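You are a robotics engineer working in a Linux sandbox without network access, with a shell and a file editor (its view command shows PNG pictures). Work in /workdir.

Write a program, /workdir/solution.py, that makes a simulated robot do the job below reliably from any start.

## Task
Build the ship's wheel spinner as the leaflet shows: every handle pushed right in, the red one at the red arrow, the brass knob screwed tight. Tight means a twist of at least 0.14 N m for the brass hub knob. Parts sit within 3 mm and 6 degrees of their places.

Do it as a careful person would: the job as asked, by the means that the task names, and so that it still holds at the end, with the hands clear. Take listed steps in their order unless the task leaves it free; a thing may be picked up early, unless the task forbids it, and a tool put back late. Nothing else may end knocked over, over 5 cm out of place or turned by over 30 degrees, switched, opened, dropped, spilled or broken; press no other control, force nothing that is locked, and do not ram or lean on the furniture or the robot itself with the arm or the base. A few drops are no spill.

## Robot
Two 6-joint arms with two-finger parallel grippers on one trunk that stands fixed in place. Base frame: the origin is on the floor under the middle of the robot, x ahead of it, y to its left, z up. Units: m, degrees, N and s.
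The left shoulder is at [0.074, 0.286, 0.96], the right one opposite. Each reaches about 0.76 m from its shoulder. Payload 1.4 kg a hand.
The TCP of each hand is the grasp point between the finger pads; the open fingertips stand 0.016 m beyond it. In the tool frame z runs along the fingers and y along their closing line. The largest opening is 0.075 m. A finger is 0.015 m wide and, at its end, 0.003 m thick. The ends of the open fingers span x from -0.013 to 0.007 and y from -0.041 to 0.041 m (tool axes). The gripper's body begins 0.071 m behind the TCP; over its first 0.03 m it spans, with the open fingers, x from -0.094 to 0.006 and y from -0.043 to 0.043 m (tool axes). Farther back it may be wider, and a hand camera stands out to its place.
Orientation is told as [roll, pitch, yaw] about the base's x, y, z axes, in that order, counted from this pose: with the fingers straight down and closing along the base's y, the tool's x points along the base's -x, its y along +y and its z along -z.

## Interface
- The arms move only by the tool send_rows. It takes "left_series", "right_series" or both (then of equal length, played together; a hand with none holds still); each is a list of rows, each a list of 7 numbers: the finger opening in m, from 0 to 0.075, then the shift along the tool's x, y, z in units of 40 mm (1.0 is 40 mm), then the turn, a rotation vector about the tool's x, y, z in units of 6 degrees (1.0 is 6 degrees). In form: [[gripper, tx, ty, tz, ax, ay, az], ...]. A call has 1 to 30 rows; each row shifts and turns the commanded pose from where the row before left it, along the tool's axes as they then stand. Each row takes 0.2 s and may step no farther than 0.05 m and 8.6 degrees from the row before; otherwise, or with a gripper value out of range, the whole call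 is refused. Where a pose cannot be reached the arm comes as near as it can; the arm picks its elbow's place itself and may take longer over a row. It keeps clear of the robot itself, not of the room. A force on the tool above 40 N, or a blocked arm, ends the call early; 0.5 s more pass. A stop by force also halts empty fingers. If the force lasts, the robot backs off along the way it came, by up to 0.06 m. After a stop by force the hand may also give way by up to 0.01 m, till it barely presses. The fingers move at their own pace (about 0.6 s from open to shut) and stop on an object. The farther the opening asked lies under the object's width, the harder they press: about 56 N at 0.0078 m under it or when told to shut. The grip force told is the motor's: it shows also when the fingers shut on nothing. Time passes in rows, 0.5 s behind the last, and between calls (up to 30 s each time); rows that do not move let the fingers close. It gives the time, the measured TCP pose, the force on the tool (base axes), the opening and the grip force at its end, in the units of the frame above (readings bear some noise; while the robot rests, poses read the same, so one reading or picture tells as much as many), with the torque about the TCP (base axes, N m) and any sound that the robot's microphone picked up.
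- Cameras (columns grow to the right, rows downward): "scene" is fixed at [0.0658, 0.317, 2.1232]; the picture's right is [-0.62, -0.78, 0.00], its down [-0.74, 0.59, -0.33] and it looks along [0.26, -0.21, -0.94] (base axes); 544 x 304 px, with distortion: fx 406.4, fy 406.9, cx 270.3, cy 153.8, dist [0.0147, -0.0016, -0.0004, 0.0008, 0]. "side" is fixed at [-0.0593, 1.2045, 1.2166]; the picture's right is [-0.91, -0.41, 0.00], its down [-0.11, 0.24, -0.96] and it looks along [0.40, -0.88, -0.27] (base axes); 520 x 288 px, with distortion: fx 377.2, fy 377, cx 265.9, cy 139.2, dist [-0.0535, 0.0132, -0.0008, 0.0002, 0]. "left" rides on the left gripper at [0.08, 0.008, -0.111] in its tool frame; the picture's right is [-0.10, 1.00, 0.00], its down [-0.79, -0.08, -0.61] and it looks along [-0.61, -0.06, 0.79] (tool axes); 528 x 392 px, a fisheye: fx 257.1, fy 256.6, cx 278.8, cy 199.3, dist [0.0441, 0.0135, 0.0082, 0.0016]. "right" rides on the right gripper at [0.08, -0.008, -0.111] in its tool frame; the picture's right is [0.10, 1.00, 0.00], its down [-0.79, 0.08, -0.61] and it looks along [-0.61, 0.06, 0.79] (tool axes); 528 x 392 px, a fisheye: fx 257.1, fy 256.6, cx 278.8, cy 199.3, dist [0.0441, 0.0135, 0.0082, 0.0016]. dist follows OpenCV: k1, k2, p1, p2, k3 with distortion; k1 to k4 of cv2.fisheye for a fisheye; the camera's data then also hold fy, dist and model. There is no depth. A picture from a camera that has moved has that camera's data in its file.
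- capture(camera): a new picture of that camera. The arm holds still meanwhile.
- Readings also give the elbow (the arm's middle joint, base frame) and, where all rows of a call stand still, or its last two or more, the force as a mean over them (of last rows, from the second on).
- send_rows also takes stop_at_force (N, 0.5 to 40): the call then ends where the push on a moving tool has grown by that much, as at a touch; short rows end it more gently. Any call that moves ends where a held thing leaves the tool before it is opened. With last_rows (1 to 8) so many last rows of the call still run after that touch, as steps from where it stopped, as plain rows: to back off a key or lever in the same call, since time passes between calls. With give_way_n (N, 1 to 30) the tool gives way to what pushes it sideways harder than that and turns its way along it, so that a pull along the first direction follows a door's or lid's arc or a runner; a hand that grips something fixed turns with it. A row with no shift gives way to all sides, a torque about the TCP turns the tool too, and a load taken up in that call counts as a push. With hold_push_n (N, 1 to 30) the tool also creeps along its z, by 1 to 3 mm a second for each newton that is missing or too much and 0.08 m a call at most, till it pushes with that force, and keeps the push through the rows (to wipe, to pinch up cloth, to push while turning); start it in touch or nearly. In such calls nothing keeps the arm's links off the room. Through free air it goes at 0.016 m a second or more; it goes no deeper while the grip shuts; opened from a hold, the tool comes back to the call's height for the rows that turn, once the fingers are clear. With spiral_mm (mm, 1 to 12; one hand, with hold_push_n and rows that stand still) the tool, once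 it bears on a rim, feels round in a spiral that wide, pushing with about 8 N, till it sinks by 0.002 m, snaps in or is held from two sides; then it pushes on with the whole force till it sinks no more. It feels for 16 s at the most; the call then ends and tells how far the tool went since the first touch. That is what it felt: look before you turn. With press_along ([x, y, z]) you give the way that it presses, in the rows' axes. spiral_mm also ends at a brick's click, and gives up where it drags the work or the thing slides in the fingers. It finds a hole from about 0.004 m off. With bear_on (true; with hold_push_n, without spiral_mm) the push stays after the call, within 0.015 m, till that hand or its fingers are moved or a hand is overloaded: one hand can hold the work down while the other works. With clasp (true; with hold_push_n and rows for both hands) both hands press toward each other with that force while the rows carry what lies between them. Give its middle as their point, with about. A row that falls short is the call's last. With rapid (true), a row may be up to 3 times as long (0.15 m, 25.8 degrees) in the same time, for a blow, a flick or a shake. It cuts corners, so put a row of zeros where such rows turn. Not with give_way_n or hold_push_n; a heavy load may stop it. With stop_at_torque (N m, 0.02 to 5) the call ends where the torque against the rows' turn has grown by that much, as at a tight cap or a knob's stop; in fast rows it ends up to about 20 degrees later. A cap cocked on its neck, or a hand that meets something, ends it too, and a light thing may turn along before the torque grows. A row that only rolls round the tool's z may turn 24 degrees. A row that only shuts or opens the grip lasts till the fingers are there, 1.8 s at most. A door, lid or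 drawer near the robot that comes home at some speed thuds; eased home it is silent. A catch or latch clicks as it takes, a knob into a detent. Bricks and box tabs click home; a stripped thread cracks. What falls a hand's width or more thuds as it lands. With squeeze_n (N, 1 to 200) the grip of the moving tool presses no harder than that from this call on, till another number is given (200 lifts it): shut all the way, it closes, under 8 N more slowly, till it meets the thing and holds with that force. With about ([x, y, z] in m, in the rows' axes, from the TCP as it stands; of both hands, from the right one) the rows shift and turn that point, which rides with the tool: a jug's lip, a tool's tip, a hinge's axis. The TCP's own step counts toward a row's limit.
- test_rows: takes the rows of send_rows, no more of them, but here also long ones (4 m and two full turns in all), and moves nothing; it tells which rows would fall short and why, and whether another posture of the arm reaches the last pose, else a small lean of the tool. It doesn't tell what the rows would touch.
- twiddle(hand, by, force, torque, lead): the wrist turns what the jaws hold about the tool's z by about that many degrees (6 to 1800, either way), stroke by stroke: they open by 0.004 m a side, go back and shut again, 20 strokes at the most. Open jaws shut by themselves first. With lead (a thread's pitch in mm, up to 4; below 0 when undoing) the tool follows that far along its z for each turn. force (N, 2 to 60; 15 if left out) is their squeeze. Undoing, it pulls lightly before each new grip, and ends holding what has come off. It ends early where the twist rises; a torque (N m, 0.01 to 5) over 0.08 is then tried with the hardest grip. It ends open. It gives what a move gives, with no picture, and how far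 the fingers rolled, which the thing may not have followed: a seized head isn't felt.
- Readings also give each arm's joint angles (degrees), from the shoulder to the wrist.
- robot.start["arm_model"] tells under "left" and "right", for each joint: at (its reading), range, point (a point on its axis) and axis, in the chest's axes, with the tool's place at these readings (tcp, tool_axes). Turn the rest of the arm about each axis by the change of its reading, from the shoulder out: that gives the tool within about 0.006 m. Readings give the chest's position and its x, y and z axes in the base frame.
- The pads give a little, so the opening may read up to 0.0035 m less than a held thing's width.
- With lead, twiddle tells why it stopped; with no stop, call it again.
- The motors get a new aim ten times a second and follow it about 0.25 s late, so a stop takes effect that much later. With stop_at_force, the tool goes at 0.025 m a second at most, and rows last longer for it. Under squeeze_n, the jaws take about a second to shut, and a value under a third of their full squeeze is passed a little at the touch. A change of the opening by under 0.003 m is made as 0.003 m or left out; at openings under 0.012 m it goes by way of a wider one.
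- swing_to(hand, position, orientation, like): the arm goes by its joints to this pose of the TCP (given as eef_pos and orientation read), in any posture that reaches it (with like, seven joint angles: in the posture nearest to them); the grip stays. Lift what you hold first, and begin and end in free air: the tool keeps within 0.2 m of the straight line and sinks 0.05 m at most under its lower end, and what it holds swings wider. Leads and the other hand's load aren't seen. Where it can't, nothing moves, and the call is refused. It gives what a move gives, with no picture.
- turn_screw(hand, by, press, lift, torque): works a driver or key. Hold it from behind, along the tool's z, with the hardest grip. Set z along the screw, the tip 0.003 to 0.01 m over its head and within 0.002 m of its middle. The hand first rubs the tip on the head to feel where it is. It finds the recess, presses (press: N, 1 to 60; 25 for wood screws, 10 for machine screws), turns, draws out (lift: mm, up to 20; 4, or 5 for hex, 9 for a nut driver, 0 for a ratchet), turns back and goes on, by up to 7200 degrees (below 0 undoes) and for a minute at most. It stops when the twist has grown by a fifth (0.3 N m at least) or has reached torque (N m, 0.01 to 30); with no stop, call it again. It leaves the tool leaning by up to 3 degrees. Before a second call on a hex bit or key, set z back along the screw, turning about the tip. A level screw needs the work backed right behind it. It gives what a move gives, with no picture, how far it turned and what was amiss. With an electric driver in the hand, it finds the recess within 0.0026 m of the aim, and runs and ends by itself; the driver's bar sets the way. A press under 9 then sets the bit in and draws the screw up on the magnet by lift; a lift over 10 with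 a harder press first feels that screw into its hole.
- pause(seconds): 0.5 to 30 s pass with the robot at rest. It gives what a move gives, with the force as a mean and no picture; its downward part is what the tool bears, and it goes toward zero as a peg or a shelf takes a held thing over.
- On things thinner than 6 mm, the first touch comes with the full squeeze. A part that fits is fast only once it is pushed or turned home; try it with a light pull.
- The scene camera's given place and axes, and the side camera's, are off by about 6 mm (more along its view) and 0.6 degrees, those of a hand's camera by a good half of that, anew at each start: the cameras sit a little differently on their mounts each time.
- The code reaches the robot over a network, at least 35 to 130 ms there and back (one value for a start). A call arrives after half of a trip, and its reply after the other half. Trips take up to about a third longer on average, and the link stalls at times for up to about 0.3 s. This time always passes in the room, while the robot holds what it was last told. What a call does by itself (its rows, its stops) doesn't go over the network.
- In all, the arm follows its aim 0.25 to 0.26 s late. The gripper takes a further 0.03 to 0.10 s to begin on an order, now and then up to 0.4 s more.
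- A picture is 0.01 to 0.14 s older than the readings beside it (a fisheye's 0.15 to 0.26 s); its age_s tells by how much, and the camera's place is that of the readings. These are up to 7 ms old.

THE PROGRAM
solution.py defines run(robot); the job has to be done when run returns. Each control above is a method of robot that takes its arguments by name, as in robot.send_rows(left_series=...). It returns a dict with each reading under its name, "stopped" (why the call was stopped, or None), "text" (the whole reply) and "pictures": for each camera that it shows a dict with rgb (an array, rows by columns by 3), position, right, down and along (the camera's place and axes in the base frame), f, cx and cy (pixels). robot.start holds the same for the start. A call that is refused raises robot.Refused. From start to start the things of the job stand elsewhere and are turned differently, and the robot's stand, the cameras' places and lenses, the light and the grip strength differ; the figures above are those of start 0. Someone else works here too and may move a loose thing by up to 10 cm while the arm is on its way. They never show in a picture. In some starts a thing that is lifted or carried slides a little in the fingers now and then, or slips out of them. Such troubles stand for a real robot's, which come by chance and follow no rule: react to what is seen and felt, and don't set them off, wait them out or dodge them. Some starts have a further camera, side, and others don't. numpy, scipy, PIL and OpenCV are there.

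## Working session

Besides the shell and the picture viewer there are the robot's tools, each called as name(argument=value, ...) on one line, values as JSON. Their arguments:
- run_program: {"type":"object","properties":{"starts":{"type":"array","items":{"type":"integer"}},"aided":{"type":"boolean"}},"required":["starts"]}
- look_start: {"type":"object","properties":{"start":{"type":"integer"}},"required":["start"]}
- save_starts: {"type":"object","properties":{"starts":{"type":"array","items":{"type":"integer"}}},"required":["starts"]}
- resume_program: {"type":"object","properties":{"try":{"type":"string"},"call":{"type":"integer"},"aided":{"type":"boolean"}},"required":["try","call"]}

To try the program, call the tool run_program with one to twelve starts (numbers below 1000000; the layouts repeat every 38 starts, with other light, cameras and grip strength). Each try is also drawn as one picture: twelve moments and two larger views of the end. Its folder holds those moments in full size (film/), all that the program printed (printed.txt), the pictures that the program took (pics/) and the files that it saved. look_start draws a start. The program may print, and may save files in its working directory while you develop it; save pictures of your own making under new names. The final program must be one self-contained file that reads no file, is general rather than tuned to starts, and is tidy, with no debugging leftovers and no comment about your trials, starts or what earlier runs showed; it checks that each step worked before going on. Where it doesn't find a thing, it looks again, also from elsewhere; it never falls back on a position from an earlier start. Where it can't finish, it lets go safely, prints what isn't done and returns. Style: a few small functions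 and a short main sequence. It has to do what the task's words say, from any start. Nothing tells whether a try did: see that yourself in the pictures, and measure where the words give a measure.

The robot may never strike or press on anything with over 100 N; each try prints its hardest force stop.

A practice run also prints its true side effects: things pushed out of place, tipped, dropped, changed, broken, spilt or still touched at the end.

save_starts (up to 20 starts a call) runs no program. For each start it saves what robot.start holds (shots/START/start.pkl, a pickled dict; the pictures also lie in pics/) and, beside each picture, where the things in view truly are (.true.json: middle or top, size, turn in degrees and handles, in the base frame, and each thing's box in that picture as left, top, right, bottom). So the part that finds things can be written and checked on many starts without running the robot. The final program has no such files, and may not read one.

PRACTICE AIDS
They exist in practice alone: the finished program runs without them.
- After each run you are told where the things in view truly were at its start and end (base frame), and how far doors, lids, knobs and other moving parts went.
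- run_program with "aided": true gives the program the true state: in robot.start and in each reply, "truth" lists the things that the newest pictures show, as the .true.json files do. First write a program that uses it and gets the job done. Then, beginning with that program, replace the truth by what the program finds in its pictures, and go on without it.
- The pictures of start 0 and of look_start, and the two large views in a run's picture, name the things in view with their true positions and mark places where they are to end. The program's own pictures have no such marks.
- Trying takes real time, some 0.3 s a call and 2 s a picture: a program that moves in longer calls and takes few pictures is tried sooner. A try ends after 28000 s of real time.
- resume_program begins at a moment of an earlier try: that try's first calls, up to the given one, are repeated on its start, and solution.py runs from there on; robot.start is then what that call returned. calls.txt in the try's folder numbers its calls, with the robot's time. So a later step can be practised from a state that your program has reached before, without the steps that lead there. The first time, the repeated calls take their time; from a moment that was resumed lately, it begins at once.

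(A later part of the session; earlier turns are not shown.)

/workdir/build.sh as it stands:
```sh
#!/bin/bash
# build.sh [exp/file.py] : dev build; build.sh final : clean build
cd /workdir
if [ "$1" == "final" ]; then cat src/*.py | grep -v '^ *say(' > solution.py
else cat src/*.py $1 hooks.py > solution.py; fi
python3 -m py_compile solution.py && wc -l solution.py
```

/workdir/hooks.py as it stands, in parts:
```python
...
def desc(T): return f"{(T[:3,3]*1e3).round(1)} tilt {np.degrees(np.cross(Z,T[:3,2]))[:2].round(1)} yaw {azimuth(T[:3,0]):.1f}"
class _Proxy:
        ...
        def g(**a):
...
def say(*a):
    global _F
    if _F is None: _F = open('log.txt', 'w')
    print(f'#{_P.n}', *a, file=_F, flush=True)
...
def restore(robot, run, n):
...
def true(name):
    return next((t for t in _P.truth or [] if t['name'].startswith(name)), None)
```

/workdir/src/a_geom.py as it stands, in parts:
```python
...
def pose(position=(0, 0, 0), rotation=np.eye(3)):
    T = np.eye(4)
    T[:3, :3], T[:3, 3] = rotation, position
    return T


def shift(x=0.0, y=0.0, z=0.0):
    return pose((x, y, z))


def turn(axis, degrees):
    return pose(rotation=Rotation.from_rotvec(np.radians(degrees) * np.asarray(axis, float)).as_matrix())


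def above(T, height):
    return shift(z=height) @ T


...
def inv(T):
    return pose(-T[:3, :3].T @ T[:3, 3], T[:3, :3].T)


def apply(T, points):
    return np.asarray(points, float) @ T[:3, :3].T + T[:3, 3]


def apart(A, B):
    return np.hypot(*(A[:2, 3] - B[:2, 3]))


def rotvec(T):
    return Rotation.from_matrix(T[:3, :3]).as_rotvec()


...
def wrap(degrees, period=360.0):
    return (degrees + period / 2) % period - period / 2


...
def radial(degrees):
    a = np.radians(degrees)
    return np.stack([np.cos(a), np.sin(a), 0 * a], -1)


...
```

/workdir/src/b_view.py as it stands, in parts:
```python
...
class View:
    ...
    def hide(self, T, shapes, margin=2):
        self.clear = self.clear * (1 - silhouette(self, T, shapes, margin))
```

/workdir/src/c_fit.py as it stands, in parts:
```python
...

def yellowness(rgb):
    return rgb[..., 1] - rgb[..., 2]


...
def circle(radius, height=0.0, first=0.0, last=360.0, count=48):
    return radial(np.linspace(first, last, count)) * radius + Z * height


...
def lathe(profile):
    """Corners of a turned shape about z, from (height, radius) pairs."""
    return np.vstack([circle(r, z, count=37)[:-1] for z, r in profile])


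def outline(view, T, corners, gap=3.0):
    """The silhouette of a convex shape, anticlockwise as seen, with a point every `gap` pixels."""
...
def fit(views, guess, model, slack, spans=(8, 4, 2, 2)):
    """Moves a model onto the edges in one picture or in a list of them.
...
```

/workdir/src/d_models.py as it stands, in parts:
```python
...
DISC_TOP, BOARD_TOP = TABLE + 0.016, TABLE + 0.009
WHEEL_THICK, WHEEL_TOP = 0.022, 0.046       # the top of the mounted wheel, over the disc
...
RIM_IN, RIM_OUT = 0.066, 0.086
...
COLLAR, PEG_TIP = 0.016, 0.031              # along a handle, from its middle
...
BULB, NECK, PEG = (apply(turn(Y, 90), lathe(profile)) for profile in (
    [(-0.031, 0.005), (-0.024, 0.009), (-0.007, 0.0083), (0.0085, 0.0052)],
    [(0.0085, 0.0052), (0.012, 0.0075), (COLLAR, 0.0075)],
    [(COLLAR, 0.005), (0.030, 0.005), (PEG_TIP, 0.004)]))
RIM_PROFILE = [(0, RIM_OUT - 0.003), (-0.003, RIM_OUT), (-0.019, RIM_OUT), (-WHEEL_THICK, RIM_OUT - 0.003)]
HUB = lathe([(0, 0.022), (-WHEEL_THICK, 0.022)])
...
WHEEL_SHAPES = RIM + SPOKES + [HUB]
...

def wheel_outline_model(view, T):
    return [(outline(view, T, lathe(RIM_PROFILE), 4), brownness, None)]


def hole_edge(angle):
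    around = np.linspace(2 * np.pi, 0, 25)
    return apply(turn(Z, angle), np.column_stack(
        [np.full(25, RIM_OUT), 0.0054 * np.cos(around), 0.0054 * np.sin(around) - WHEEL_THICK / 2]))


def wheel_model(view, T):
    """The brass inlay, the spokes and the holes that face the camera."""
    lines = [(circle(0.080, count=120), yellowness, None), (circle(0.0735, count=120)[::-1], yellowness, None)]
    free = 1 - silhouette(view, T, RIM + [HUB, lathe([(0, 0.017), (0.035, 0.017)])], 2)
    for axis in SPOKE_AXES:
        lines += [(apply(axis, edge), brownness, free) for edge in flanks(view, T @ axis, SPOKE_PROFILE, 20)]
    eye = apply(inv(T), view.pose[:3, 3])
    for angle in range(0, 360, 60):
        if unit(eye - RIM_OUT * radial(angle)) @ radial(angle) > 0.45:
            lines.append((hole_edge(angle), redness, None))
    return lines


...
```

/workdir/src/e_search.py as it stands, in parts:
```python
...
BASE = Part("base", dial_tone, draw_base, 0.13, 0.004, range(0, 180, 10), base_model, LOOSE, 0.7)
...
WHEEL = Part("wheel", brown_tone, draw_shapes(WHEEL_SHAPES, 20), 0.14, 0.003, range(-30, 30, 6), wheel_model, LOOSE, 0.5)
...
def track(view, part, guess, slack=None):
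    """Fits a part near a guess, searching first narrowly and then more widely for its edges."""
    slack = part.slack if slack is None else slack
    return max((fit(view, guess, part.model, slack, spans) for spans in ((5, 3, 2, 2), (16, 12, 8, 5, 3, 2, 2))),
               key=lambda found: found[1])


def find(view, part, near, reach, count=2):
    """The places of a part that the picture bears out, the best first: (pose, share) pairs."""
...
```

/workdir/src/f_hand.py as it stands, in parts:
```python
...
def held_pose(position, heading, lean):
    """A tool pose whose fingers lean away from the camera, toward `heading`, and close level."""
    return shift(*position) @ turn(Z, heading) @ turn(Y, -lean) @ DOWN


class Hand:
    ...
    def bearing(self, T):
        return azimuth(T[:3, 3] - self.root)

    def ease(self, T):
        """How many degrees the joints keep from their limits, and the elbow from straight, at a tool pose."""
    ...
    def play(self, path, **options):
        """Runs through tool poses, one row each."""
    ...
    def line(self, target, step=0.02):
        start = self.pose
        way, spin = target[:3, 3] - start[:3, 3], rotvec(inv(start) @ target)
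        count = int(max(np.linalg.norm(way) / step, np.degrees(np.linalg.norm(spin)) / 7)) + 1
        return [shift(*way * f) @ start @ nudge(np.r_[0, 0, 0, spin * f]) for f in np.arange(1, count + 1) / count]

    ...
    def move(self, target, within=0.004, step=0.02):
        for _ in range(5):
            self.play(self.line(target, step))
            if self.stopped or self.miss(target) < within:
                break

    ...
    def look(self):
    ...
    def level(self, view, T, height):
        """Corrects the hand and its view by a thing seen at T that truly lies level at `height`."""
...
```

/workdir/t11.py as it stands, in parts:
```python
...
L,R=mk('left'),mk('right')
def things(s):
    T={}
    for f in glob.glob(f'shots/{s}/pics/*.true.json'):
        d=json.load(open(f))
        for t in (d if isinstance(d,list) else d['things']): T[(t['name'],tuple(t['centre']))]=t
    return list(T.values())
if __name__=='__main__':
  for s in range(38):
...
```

View /workdir/v/a.png

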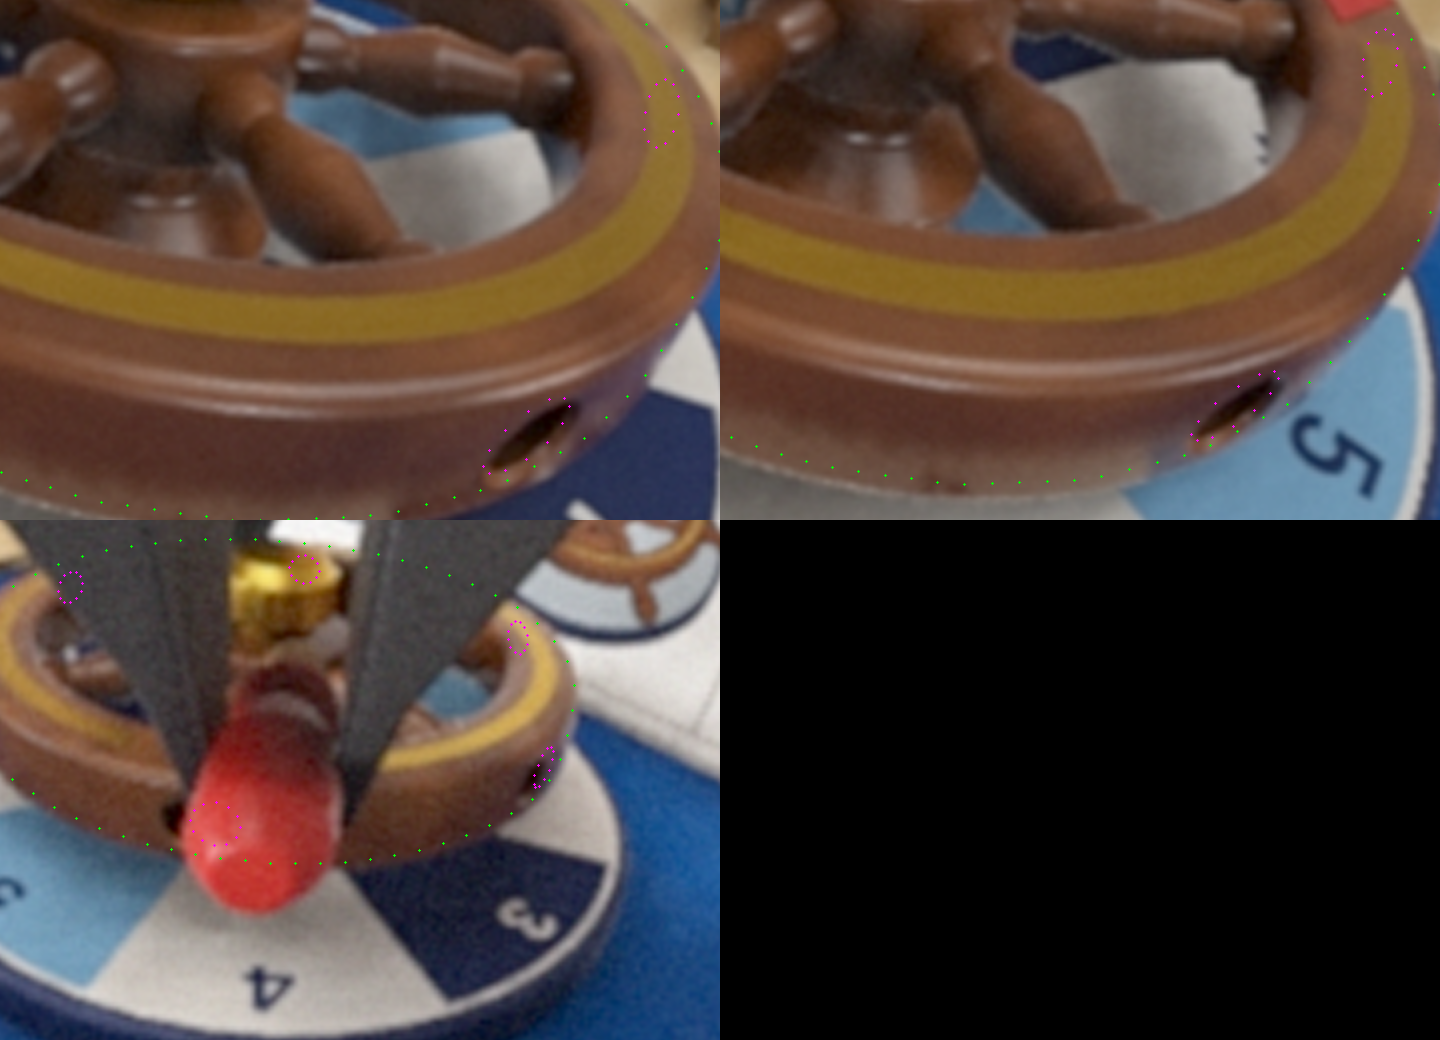

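```bash
cd /workdir; python3 - <<'E'
p='/workdir/src/d_models.py'; s=open(p).read()
s=s.replace('RIM_PROFILE = [(0, RIM_OUT - 0.003), (-0.003, RIM_OUT), (-0.019, RIM_OUT), (-WHEEL_THICK, RIM_OUT - 0.003)]','RIM_HULL = lathe([(0, 0.0845), (-0.002, 0.0867), (-0.02, 0.0867), (-WHEEL_THICK, 0.0855)])')
s=s.replace('''def wheel_outline_model(view, T):
    return [(outline(view, T, lathe(RIM_PROFILE), 4), brownness, None)]


''','')
s=s.replace('''    """The brass inlay, the spokes and the holes that face the camera."""
    lines = [(circle(0.080, count=120), yellowness, None), (circle(0.0735, count=120)[::-1], yellowness, None)]
''','''    """The outline, the brass inlay, the spokes and the holes that face the camera."""
    lines = [(outline(view, T, RIM_HULL, 6), brownness, None),
             (circle(0.080, count=120), yellowness, None), (circle(0.0735, count=120)[::-1], yellowness, None)]
''').replace('lines.append((hole_edge(angle), redness, None))','lines.append((hole_edge(angle), lightness, None))')
open(p,'w').write(s)
p='/workdir/src/c_fit.py'; s=open(p).read()
s=s.replace('''def yellowness(rgb):''','''def lightness(rgb):
    return 40 * np.log(rgb[..., 0] + 12)


def yellowness(rgb):''')
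open(p,'w').write(s)
E
cat > exp/insert.py <<'E'

def tr(name):
    t = true(name); return t and (t['centre'], t['yaw'], t['tilt'])
def see_spinner(hand, base, rel, held, slack):
    view = hand.look(); view.hide(hand.pose @ held, [BULB, NECK, PEG], 1)
    clear = view.clear
    view.hide(base @ rel, [RIM_HULL], 4)
    B, q = track(view, BASE, base)
    base = hand.level(view, B, DISC_TOP); view.clear = clear
    W, qw = fit(view, base @ rel, wheel_model, slack, (4, 3, 2, 2))
    rel = inv(base) @ W
    say('base', round(q, 2), 'wheel', round(qw, 2), desc(rel), 'tip', (apply(inv(W @ HOLE) @ hand.pose @ held, (PEG_TIP, 0, 0)) * 1e3).round(1), np.degrees(rotvec(inv(W @ HOLE) @ hand.pose @ held)).round(1), hand.force, tr('red'), tr('ship'), tr('numb'))
    return base, rel
HOLE = shift(RIM_OUT, 0, -.011) @ turn(Z, 180)
def run(robot):
    (L, R), log = restore(robot, '020_start0', 50)
    F = log['fits']
    T = [f for f in F if f['tag'][0] == 37][-1]['T']; held = inv([n for n in log['notes'] if n['tag'][0] == 37][0]['tool']) @ T
    wheel = shift(.5263, .1025, .822) @ turn(Z, -145.8)
    at = lambda gap: wheel @ HOLE @ shift(-PEG_TIP - gap)
    R.move(above(at(.01), .03) @ inv(held))
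    R.move(above(at(-.03), .045) @ inv(held))
    view = R.look(); view.hide(R.pose @ held, [BULB, NECK, PEG], 1)
    wheel, q = track(view, WHEEL, wheel); view.hide(wheel, WHEEL_SHAPES)
    base, qb = find(view, BASE, wheel @ shift(z=-WHEEL_TOP), .02, 1)[0]
    rel = inv(base) @ wheel; say('over', q, qb, desc(rel))
    base = R.level(view, base, DISC_TOP); wheel = base @ rel
    TIGHT = [.0003, .0003, .0002, .3, .3, .3]
    R.move(above(at(.015), .025) @ inv(held))
    for gap in (.015, .008, .003):
        R.move(at(gap) @ inv(held), .001)
        base, rel = see_spinner(R, base, rel, held, TIGHT); wheel = base @ rel
    ahead = lambda: (R.pose[:3, :3].T @ at(0)[:3, 0]).tolist()
    R.play(R.line(at(-.005) @ inv(held), .002))
    base, rel = see_spinner(R, base, rel, held, TIGHT); wheel = base @ rel
    for force in (3, 6, 10, 15, 20):
        R.play([R.pose] * 10, hold_push_n=force, press_along=ahead())
        say(force, [l[:100] for l in robot.last['text'].split('\n') if not l.startswith(('left', 'right', 'time', 'chest', 'truth'))])
        base, rel = see_spinner(R, base, rel, held, [.0003, .0003, .0002, 1, 1, 1]); wheel = base @ rel
E
./build.sh exp/insert.py; tail -1 runs/020_start0/calls.txt
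```

```text
710 solution.py
341 504.2 s capture
```

resume_program(try="020_start0", call=330, aided=true)

```text
start 0: the program ran to its end; ended at 535 s after 37 calls; force stops 0; side effects: wheel rim is still touched; wheel handle is still touched; picture: runs/021_start0/film.png
truly, at the start (base frame, m): numbered spinner base middle [0.515, 0.097, 0.797], turned -84.0 degrees; ship wheel middle [0.475, 0.397, 0.78], turned -86.0 degrees; wheel handle middle [0.432, -0.152, 0.788], turned 172.0 degrees; wheel handle middle [0.432, -0.277, 0.788], turned 172.0 degrees; wheel handle middle [0.49, -0.152, 0.788], turned 172.0 degrees; red wheel handle middle [0.49, -0.277, 0.788], turned 172.0 degrees; wheel handle middle [0.548, -0.152, 0.788], turned 172.0 degrees; wheel handle middle [0.548, -0.277, 0.788], turned 172.0 degrees; brass hub knob middle [0.625, -0.181, 0.781], turned -116.0 degrees; handle board middle [0.512, -0.215, 0.773], turned -90.0 degrees
truly, at the end (base frame, m): numbered spinner base middle [0.549, 0.115, 0.798], turned -82.0 degrees; ship wheel middle [0.549, 0.115, 0.812], turned -140.0 degrees; wheel handle middle [0.432, -0.152, 0.788], turned 0.0 degrees; wheel handle middle [0.432, -0.277, 0.788], turned 0.0 degrees; wheel handle middle [0.49, -0.152, 0.788], turned 0.0 degrees; red wheel handle middle [0.472, 0.05, 0.81], turned -29.0 degrees; wheel handle middle [0.548, -0.152, 0.788], turned 0.0 degrees; wheel handle middle [0.548, -0.277, 0.788], turned 0.0 degrees; brass hub knob middle [0.549, 0.115, 0.836], turned -34.0 degrees; spinner leaflet middle [0.77, 0.08, 0.893], turned -90.0 degrees; handle board middle [0.512, -0.215, 0.773], turned -90.0 degrees; wheel board middle [0.499, 0.446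, 0.771], turned -89.0 degrees; striped menu card middle [0.744, 0.456, 0.802], turned -55.0 degrees; wrapped lifebuoy biscuit middle [0.903, 0.356, 0.831], turned -54.0 degrees; wrapped whale biscuit middle [0.905, 0.357, 0.813], turned -56.0 degrees; wrapped sailboat biscuit middle [0.835, 0.453, 0.795], turned -56.0 degrees
calls 37 cpu 5 robot time 534.5
```

```bash
cd /workdir; cat runs/021_start0/log.txt | cut -c1-270
```

```text
#4 over 0.7770700636942676 0.9913793103448276 [ 0.6  1.1 46.4] tilt [-1.4 -0.7] yaw -127.5
#12 base 1.0 wheel 0.51 [ 0.5  1.3 46.4] tilt [-1.5 -0.7] yaw -127.4 tip [-15.4  -0.5  -1.7] [-0.4  0.4 -0.4] [ 3.5  2.7 -1. ] ([0.414, 0.015, 0.813], -90.0, 88) ([0.521, 0.094, 0.811], -143.0, 2) ([0.52, 0.094, 0.797], -84.0, 0)
#16 base 1.0 wheel 0.61 [ 0.5  1.4 46.5] tilt [-1.6 -0.7] yaw -127.4 tip [-9.   1.1  0.1] [ 0.1 -0.2  0.2] [0.4 0.8 1. ] ([0.418, 0.02, 0.814], -88.0, 88) ([0.521, 0.094, 0.811], -143.0, 2) ([0.52, 0.094, 0.797], -84.0, 0)
#19 base 1.0 wheel 0.66 [ 0.5  1.5 46.5] tilt [-1.6 -0.6] yaw -127.3 tip [-3.3  0.2 -0.1] [ 0.1 -0.2  0.1] [-4.7 -3.8  0.5] ([0.423, 0.023, 0.814], -89.0, 88) ([0.521, 0.094, 0.811], -143.0, 2) ([0.52, 0.094, 0.797], -84.0, 0)
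#22 base 1.0 wheel 0.66 [ 0.6  1.5 46.5] tilt [-1.5 -0.6] yaw -127.3 tip [ 1.5 -0.3 -1.1] [-0.1  0.7  0. ] [-5.9 -4.6  1.4] ([0.428, 0.026, 0.814], -98.0, 87) ([0.521, 0.094, 0.811], -143.0, 2) ([0.52, 0.094, 0.797], -84.0, 0)
#23 3 []
#25 base 1.0 wheel 0.62 [ 0.6  1.5 46.5] tilt [-1.4 -0.6] yaw -127.6 tip [ 1.8 -1.  -1.6] [-0.3  2.5  0.5] [-7.9 -6.   4.6] ([0.428, 0.026, 0.814], -107.0, 86) ([0.521, 0.094, 0.811], -144.0, 2) ([0.521, 0.094, 0.797], -84.0, 0)
#26 6 []
#28 base 0.99 wheel 0.72 [ 0.7  1.4 46.5] tilt [-1.2 -0.6] yaw -127.7 tip [13.2 -0.7 -1.7] [-0.4  2.7  0.6] [-5.6 -4.6  2.9] ([0.437, 0.033, 0.814], -100.0, 87) ([0.521, 0.094, 0.811], -144.0, 2) ([0.521, 0.094, 0.797], -84.0, 0)
#29 10 []
#31 base 1.0 wheel 0.8 [ 0.5  1.3 46.5] tilt [-0.3 -1. ] yaw -127.7 tip [15.9 -0.9 -4.2] [-0.6  7.   0.5] [-8.  -5.3  3.8] ([0.445, 0.037, 0.812], -99.0, 87) ([0.525, 0.098, 0.811], -143.0, 1) ([0.525, 0.097, 0.797], -84.0, 0)
#32 15 []
#34 base 0.53 wheel 0.18 [ 0.5  1.4 46.5] tilt [ 0.1 -0.1] yaw -127.7 tip [16.6 -2.5 -7.7] [-2.8 15.2 -0.1] [-15.2 -11.5  -2.4] ([0.463, 0.046, 0.81], -88.0, 87) ([0.542, 0.11, 0.812], -141.0, 2) ([0.542, 0.109, 0.797], -82.0, 0)
#35 20 []
#37 base 0.41 wheel 0.2 [ 0.5  1.5 46.5] tilt [-1.5 -0.4] yaw -127.7 tip [ 20.5  -7.5 -13.8] [-1.4 16.2  2.6] [-6.5 -5.6 -5.7] ([0.472, 0.05, 0.81], -29.0, 92) ([0.549, 0.115, 0.812], -140.0, 2) ([0.549, 0.115, 0.798], -82.0, 0)
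```

```bash
cd /workdir; python3 - <<'E'
import pickle
log=pickle.load(open('/workdir/runs/018_start0/log.pkl','rb'))
for n,k,a,r in log['calls'][4:14]:
    if k!='capture': print(n,r['left_joint angles'],r['left_wrist_force'])
log=pickle.load(open('/workdir/runs/021_start0/log.pkl','rb'))
print(log['calls'][28][3]['text'][-900:]); print(log['calls'][28][3].keys())
E
cat > t16.py <<'E'
exec(open('t11.py').read().replace("__name__=='__main__'","0"))
def rim_grip(wheel, angle, side, lean):
    return wheel @ held_pose(0.0755 * radial(angle) - 0.001 * Z - 0.007 * radial(angle + 90 * side), angle + 90 * side, lean)
for s in range(38):
    T=things(s); g=lambda n:[t for t in T if n in t['name']]
    if not g('handle board'): continue
    b=np.array(g('numbered')[0]['centre']); W=shift(*b[:2],.822); hold=R.bearing(W)+30
    B=shift(*g('handle board')[0]['centre'])@turn(Z,wrap(g('handle board')[0]['yaw']+90,180))
    e=[round(min(L.ease(above(rim_grip(W,hold+a,-1,lean),h)) for a in (-10,30,80) for h in (0,.04))) for lean in (10,20,30,35)]
    sp=B@shift(-.115,.175)
    if min(e[1:3])<25 or apart(sp,W)<.17: print(s,e,round(apart(sp,W)-.112,3),(inv(B)@W)[:2,3].round(3),round(apart(sp,shift(*L.root)),3))
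E
python3 t16.py
```

```text
6 [14.7, 66.0, 0.0, 28.4, 66.5, 67.0, -51.1] [-11.8, 1.8, -0.4]
7 [14.5, 68.1, 0.0, 28.1, 67.5, 66.6, -51.4] [-1.9, 0.5, -2.9]
8 [14.6, 75.4, 0.0, 15.8, 75.7, 67.6, -51.5] [-2.7, 1.3, -4.1]
9 [14.6, 75.1, 0.0, 15.3, 75.2, 67.6, -51.5] [2.2, 0.5, -2.3]
11 [15.4, 73.8, 0.0, 20.1, 66.2, 67.9, -48.7] [-6.3, 2.8, 1.5]
12 [15.1, 74.6, 0.0, 23.8, 65.9, 67.2, -48.2] [-0.5, -0.6, 1.7]
13 [15.0, 75.3, 0.0, 24.1, 64.7, 67.8, -49.1] [8.0, -2.2, 1.0]
14 [21.8, 39.1, 0.0, 93.5, 30.3, 105.1, 46.4] [9.4, -4.5, -6.4]
time_s: 526.2
left_eef_pos: [0.5525, 0.1666, 0.8235]
left_orientation: [-2.6, -25.1, -18.8]
left_wrist_force: [-5.4, 1.4, 1.5]
left_mean force: [-2.1, -0.46, 2.43]
left_torque: [0.01, 0.06, 0.01]
left_gripper_width: 0.0216
left_gripper_force: 55.9
left_joint angles: [14.0, 46.4, 0.0, 76.4, 32.4, 85.3, -4.4]
left_elbow: [0.2651, 0.249, 1.1421]
right_eef_pos: [0.4382, 0.0435, 0.8268]
right_orientation: [0.6, -23.4, 33.9]
right_wrist_force: [-9.9, -8.8, 2.1]
right_mean force: [-11.95, -9.14, 4.95]
right_torque: [-0.01, -0.05, -0.06]
right_gripper_width: 0.0162
right_gripper_force: 55.9
right_joint angles: [42.5, 47.5, 0.0, 73.2, 36.0, 92.8, 7.9]
right_elbow: [0.2179, -0.1551, 1.1379]
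right joints allow a turn about the tool's z of: [110.0, -130.0]
chest position: [-0.0002, -0.0002, 0.96]
chest axes: [[1.0, 0.0, 0.0001], [0.0, 1.0, 0.0001], [-0.0001, -0.0001, 1.0]]
dict_keys(['stopped', 'text', 'time_s', 'left_eef_pos', 'left_orientation', 'left_wrist_force', 'left_mean force', 'left_torque', 'left_gripper_width', 'left_gripper_force', 'left_joint angles', 'left_elbow', 'right_eef_pos', 'right_orientation', 'right_wrist_force', 'right_mean force', 'right_torque', 'right_gripper_width', 'right_gripper_force', 'right_joint angles', 'right_elbow', "right joints allow a turn about the tool's z of", 'chest position', 'chest axes', 'truth'])
1 [32, 26, 20, 16] 0.059 [-0.032  0.324] 0.374
2 [29, 24, 19, 16] 0.063 [-0.044  0.335] 0.506
3 [10, 4, -4, -7] 0.04 [-0.041  0.308] 0.414
4 [28, 23, 16, 13] 0.063 [-0.022  0.323] 0.408
5 [29, 24, 18, 15] 0.054 [0.003 0.291] 0.411
6 [-57, -24, 19, 19] 0.095 [0.068 0.272] 0.491
8 [31, 25, 18, 14] 0.053 [-0.018  0.308] 0.341
9 [30, 25, 19, 16] 0.067 [0.017 0.296] 0.388
11 [34, 29, 23, 20] 0.049 [-0.     0.288] 0.373
12 [18, 13, 7, 3] 0.059 [-0.023  0.319] 0.478
14 [29, 29, 24, 21] 0.059 [-0.03   0.323] 0.462
15 [-43, 6, 18, 16] 0.077 [0.015 0.312] 0.54
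16 [26, 21, 15, 12] 0.046 [-0.008  0.291] 0.407
17 [21, 15, 9, 5] 0.088 [0.008 0.333] 0.419
19 [26, 21, 14, 11] 0.079 [0.005 0.324] 0.407
21 [18, 13, 6, 3] 0.082 [0.022 0.312] 0.413
22 [15, 9, 3, 0] 0.06 [0.    0.302] 0.473
23 [23, 18, 12, 8] 0.038 [-0.02   0.291] 0.437
24 [32, 27, 21, 18] 0.063 [-0.013  0.317] 0.396
25 [14, 8, 2, -2] 0.098 [-0.02   0.362] 0.494
26 [13, 7, 1, -2] 0.062 [-0.036  0.33 ] 0.477
28 [31, 26, 20, 17] 0.064 [-0.017  0.322] 0.422
29 [24, 18, 12, 8] 0.073 [-0.007  0.324] 0.421
30 [30, 25, 19, 16] 0.074 [0.01  0.312] 0.423
31 [28, 22, 16, 13] 0.082 [-0.002  0.332] 0.416
32 [33, 29, 24, 21] 0.092 [0.016 0.331] 0.408
34 [-27, 20, 23, 22] 0.084 [0.045 0.288] 0.485
37 [27, 22, 16, 13] 0.046 [-0.028  0.307] 0.437
```

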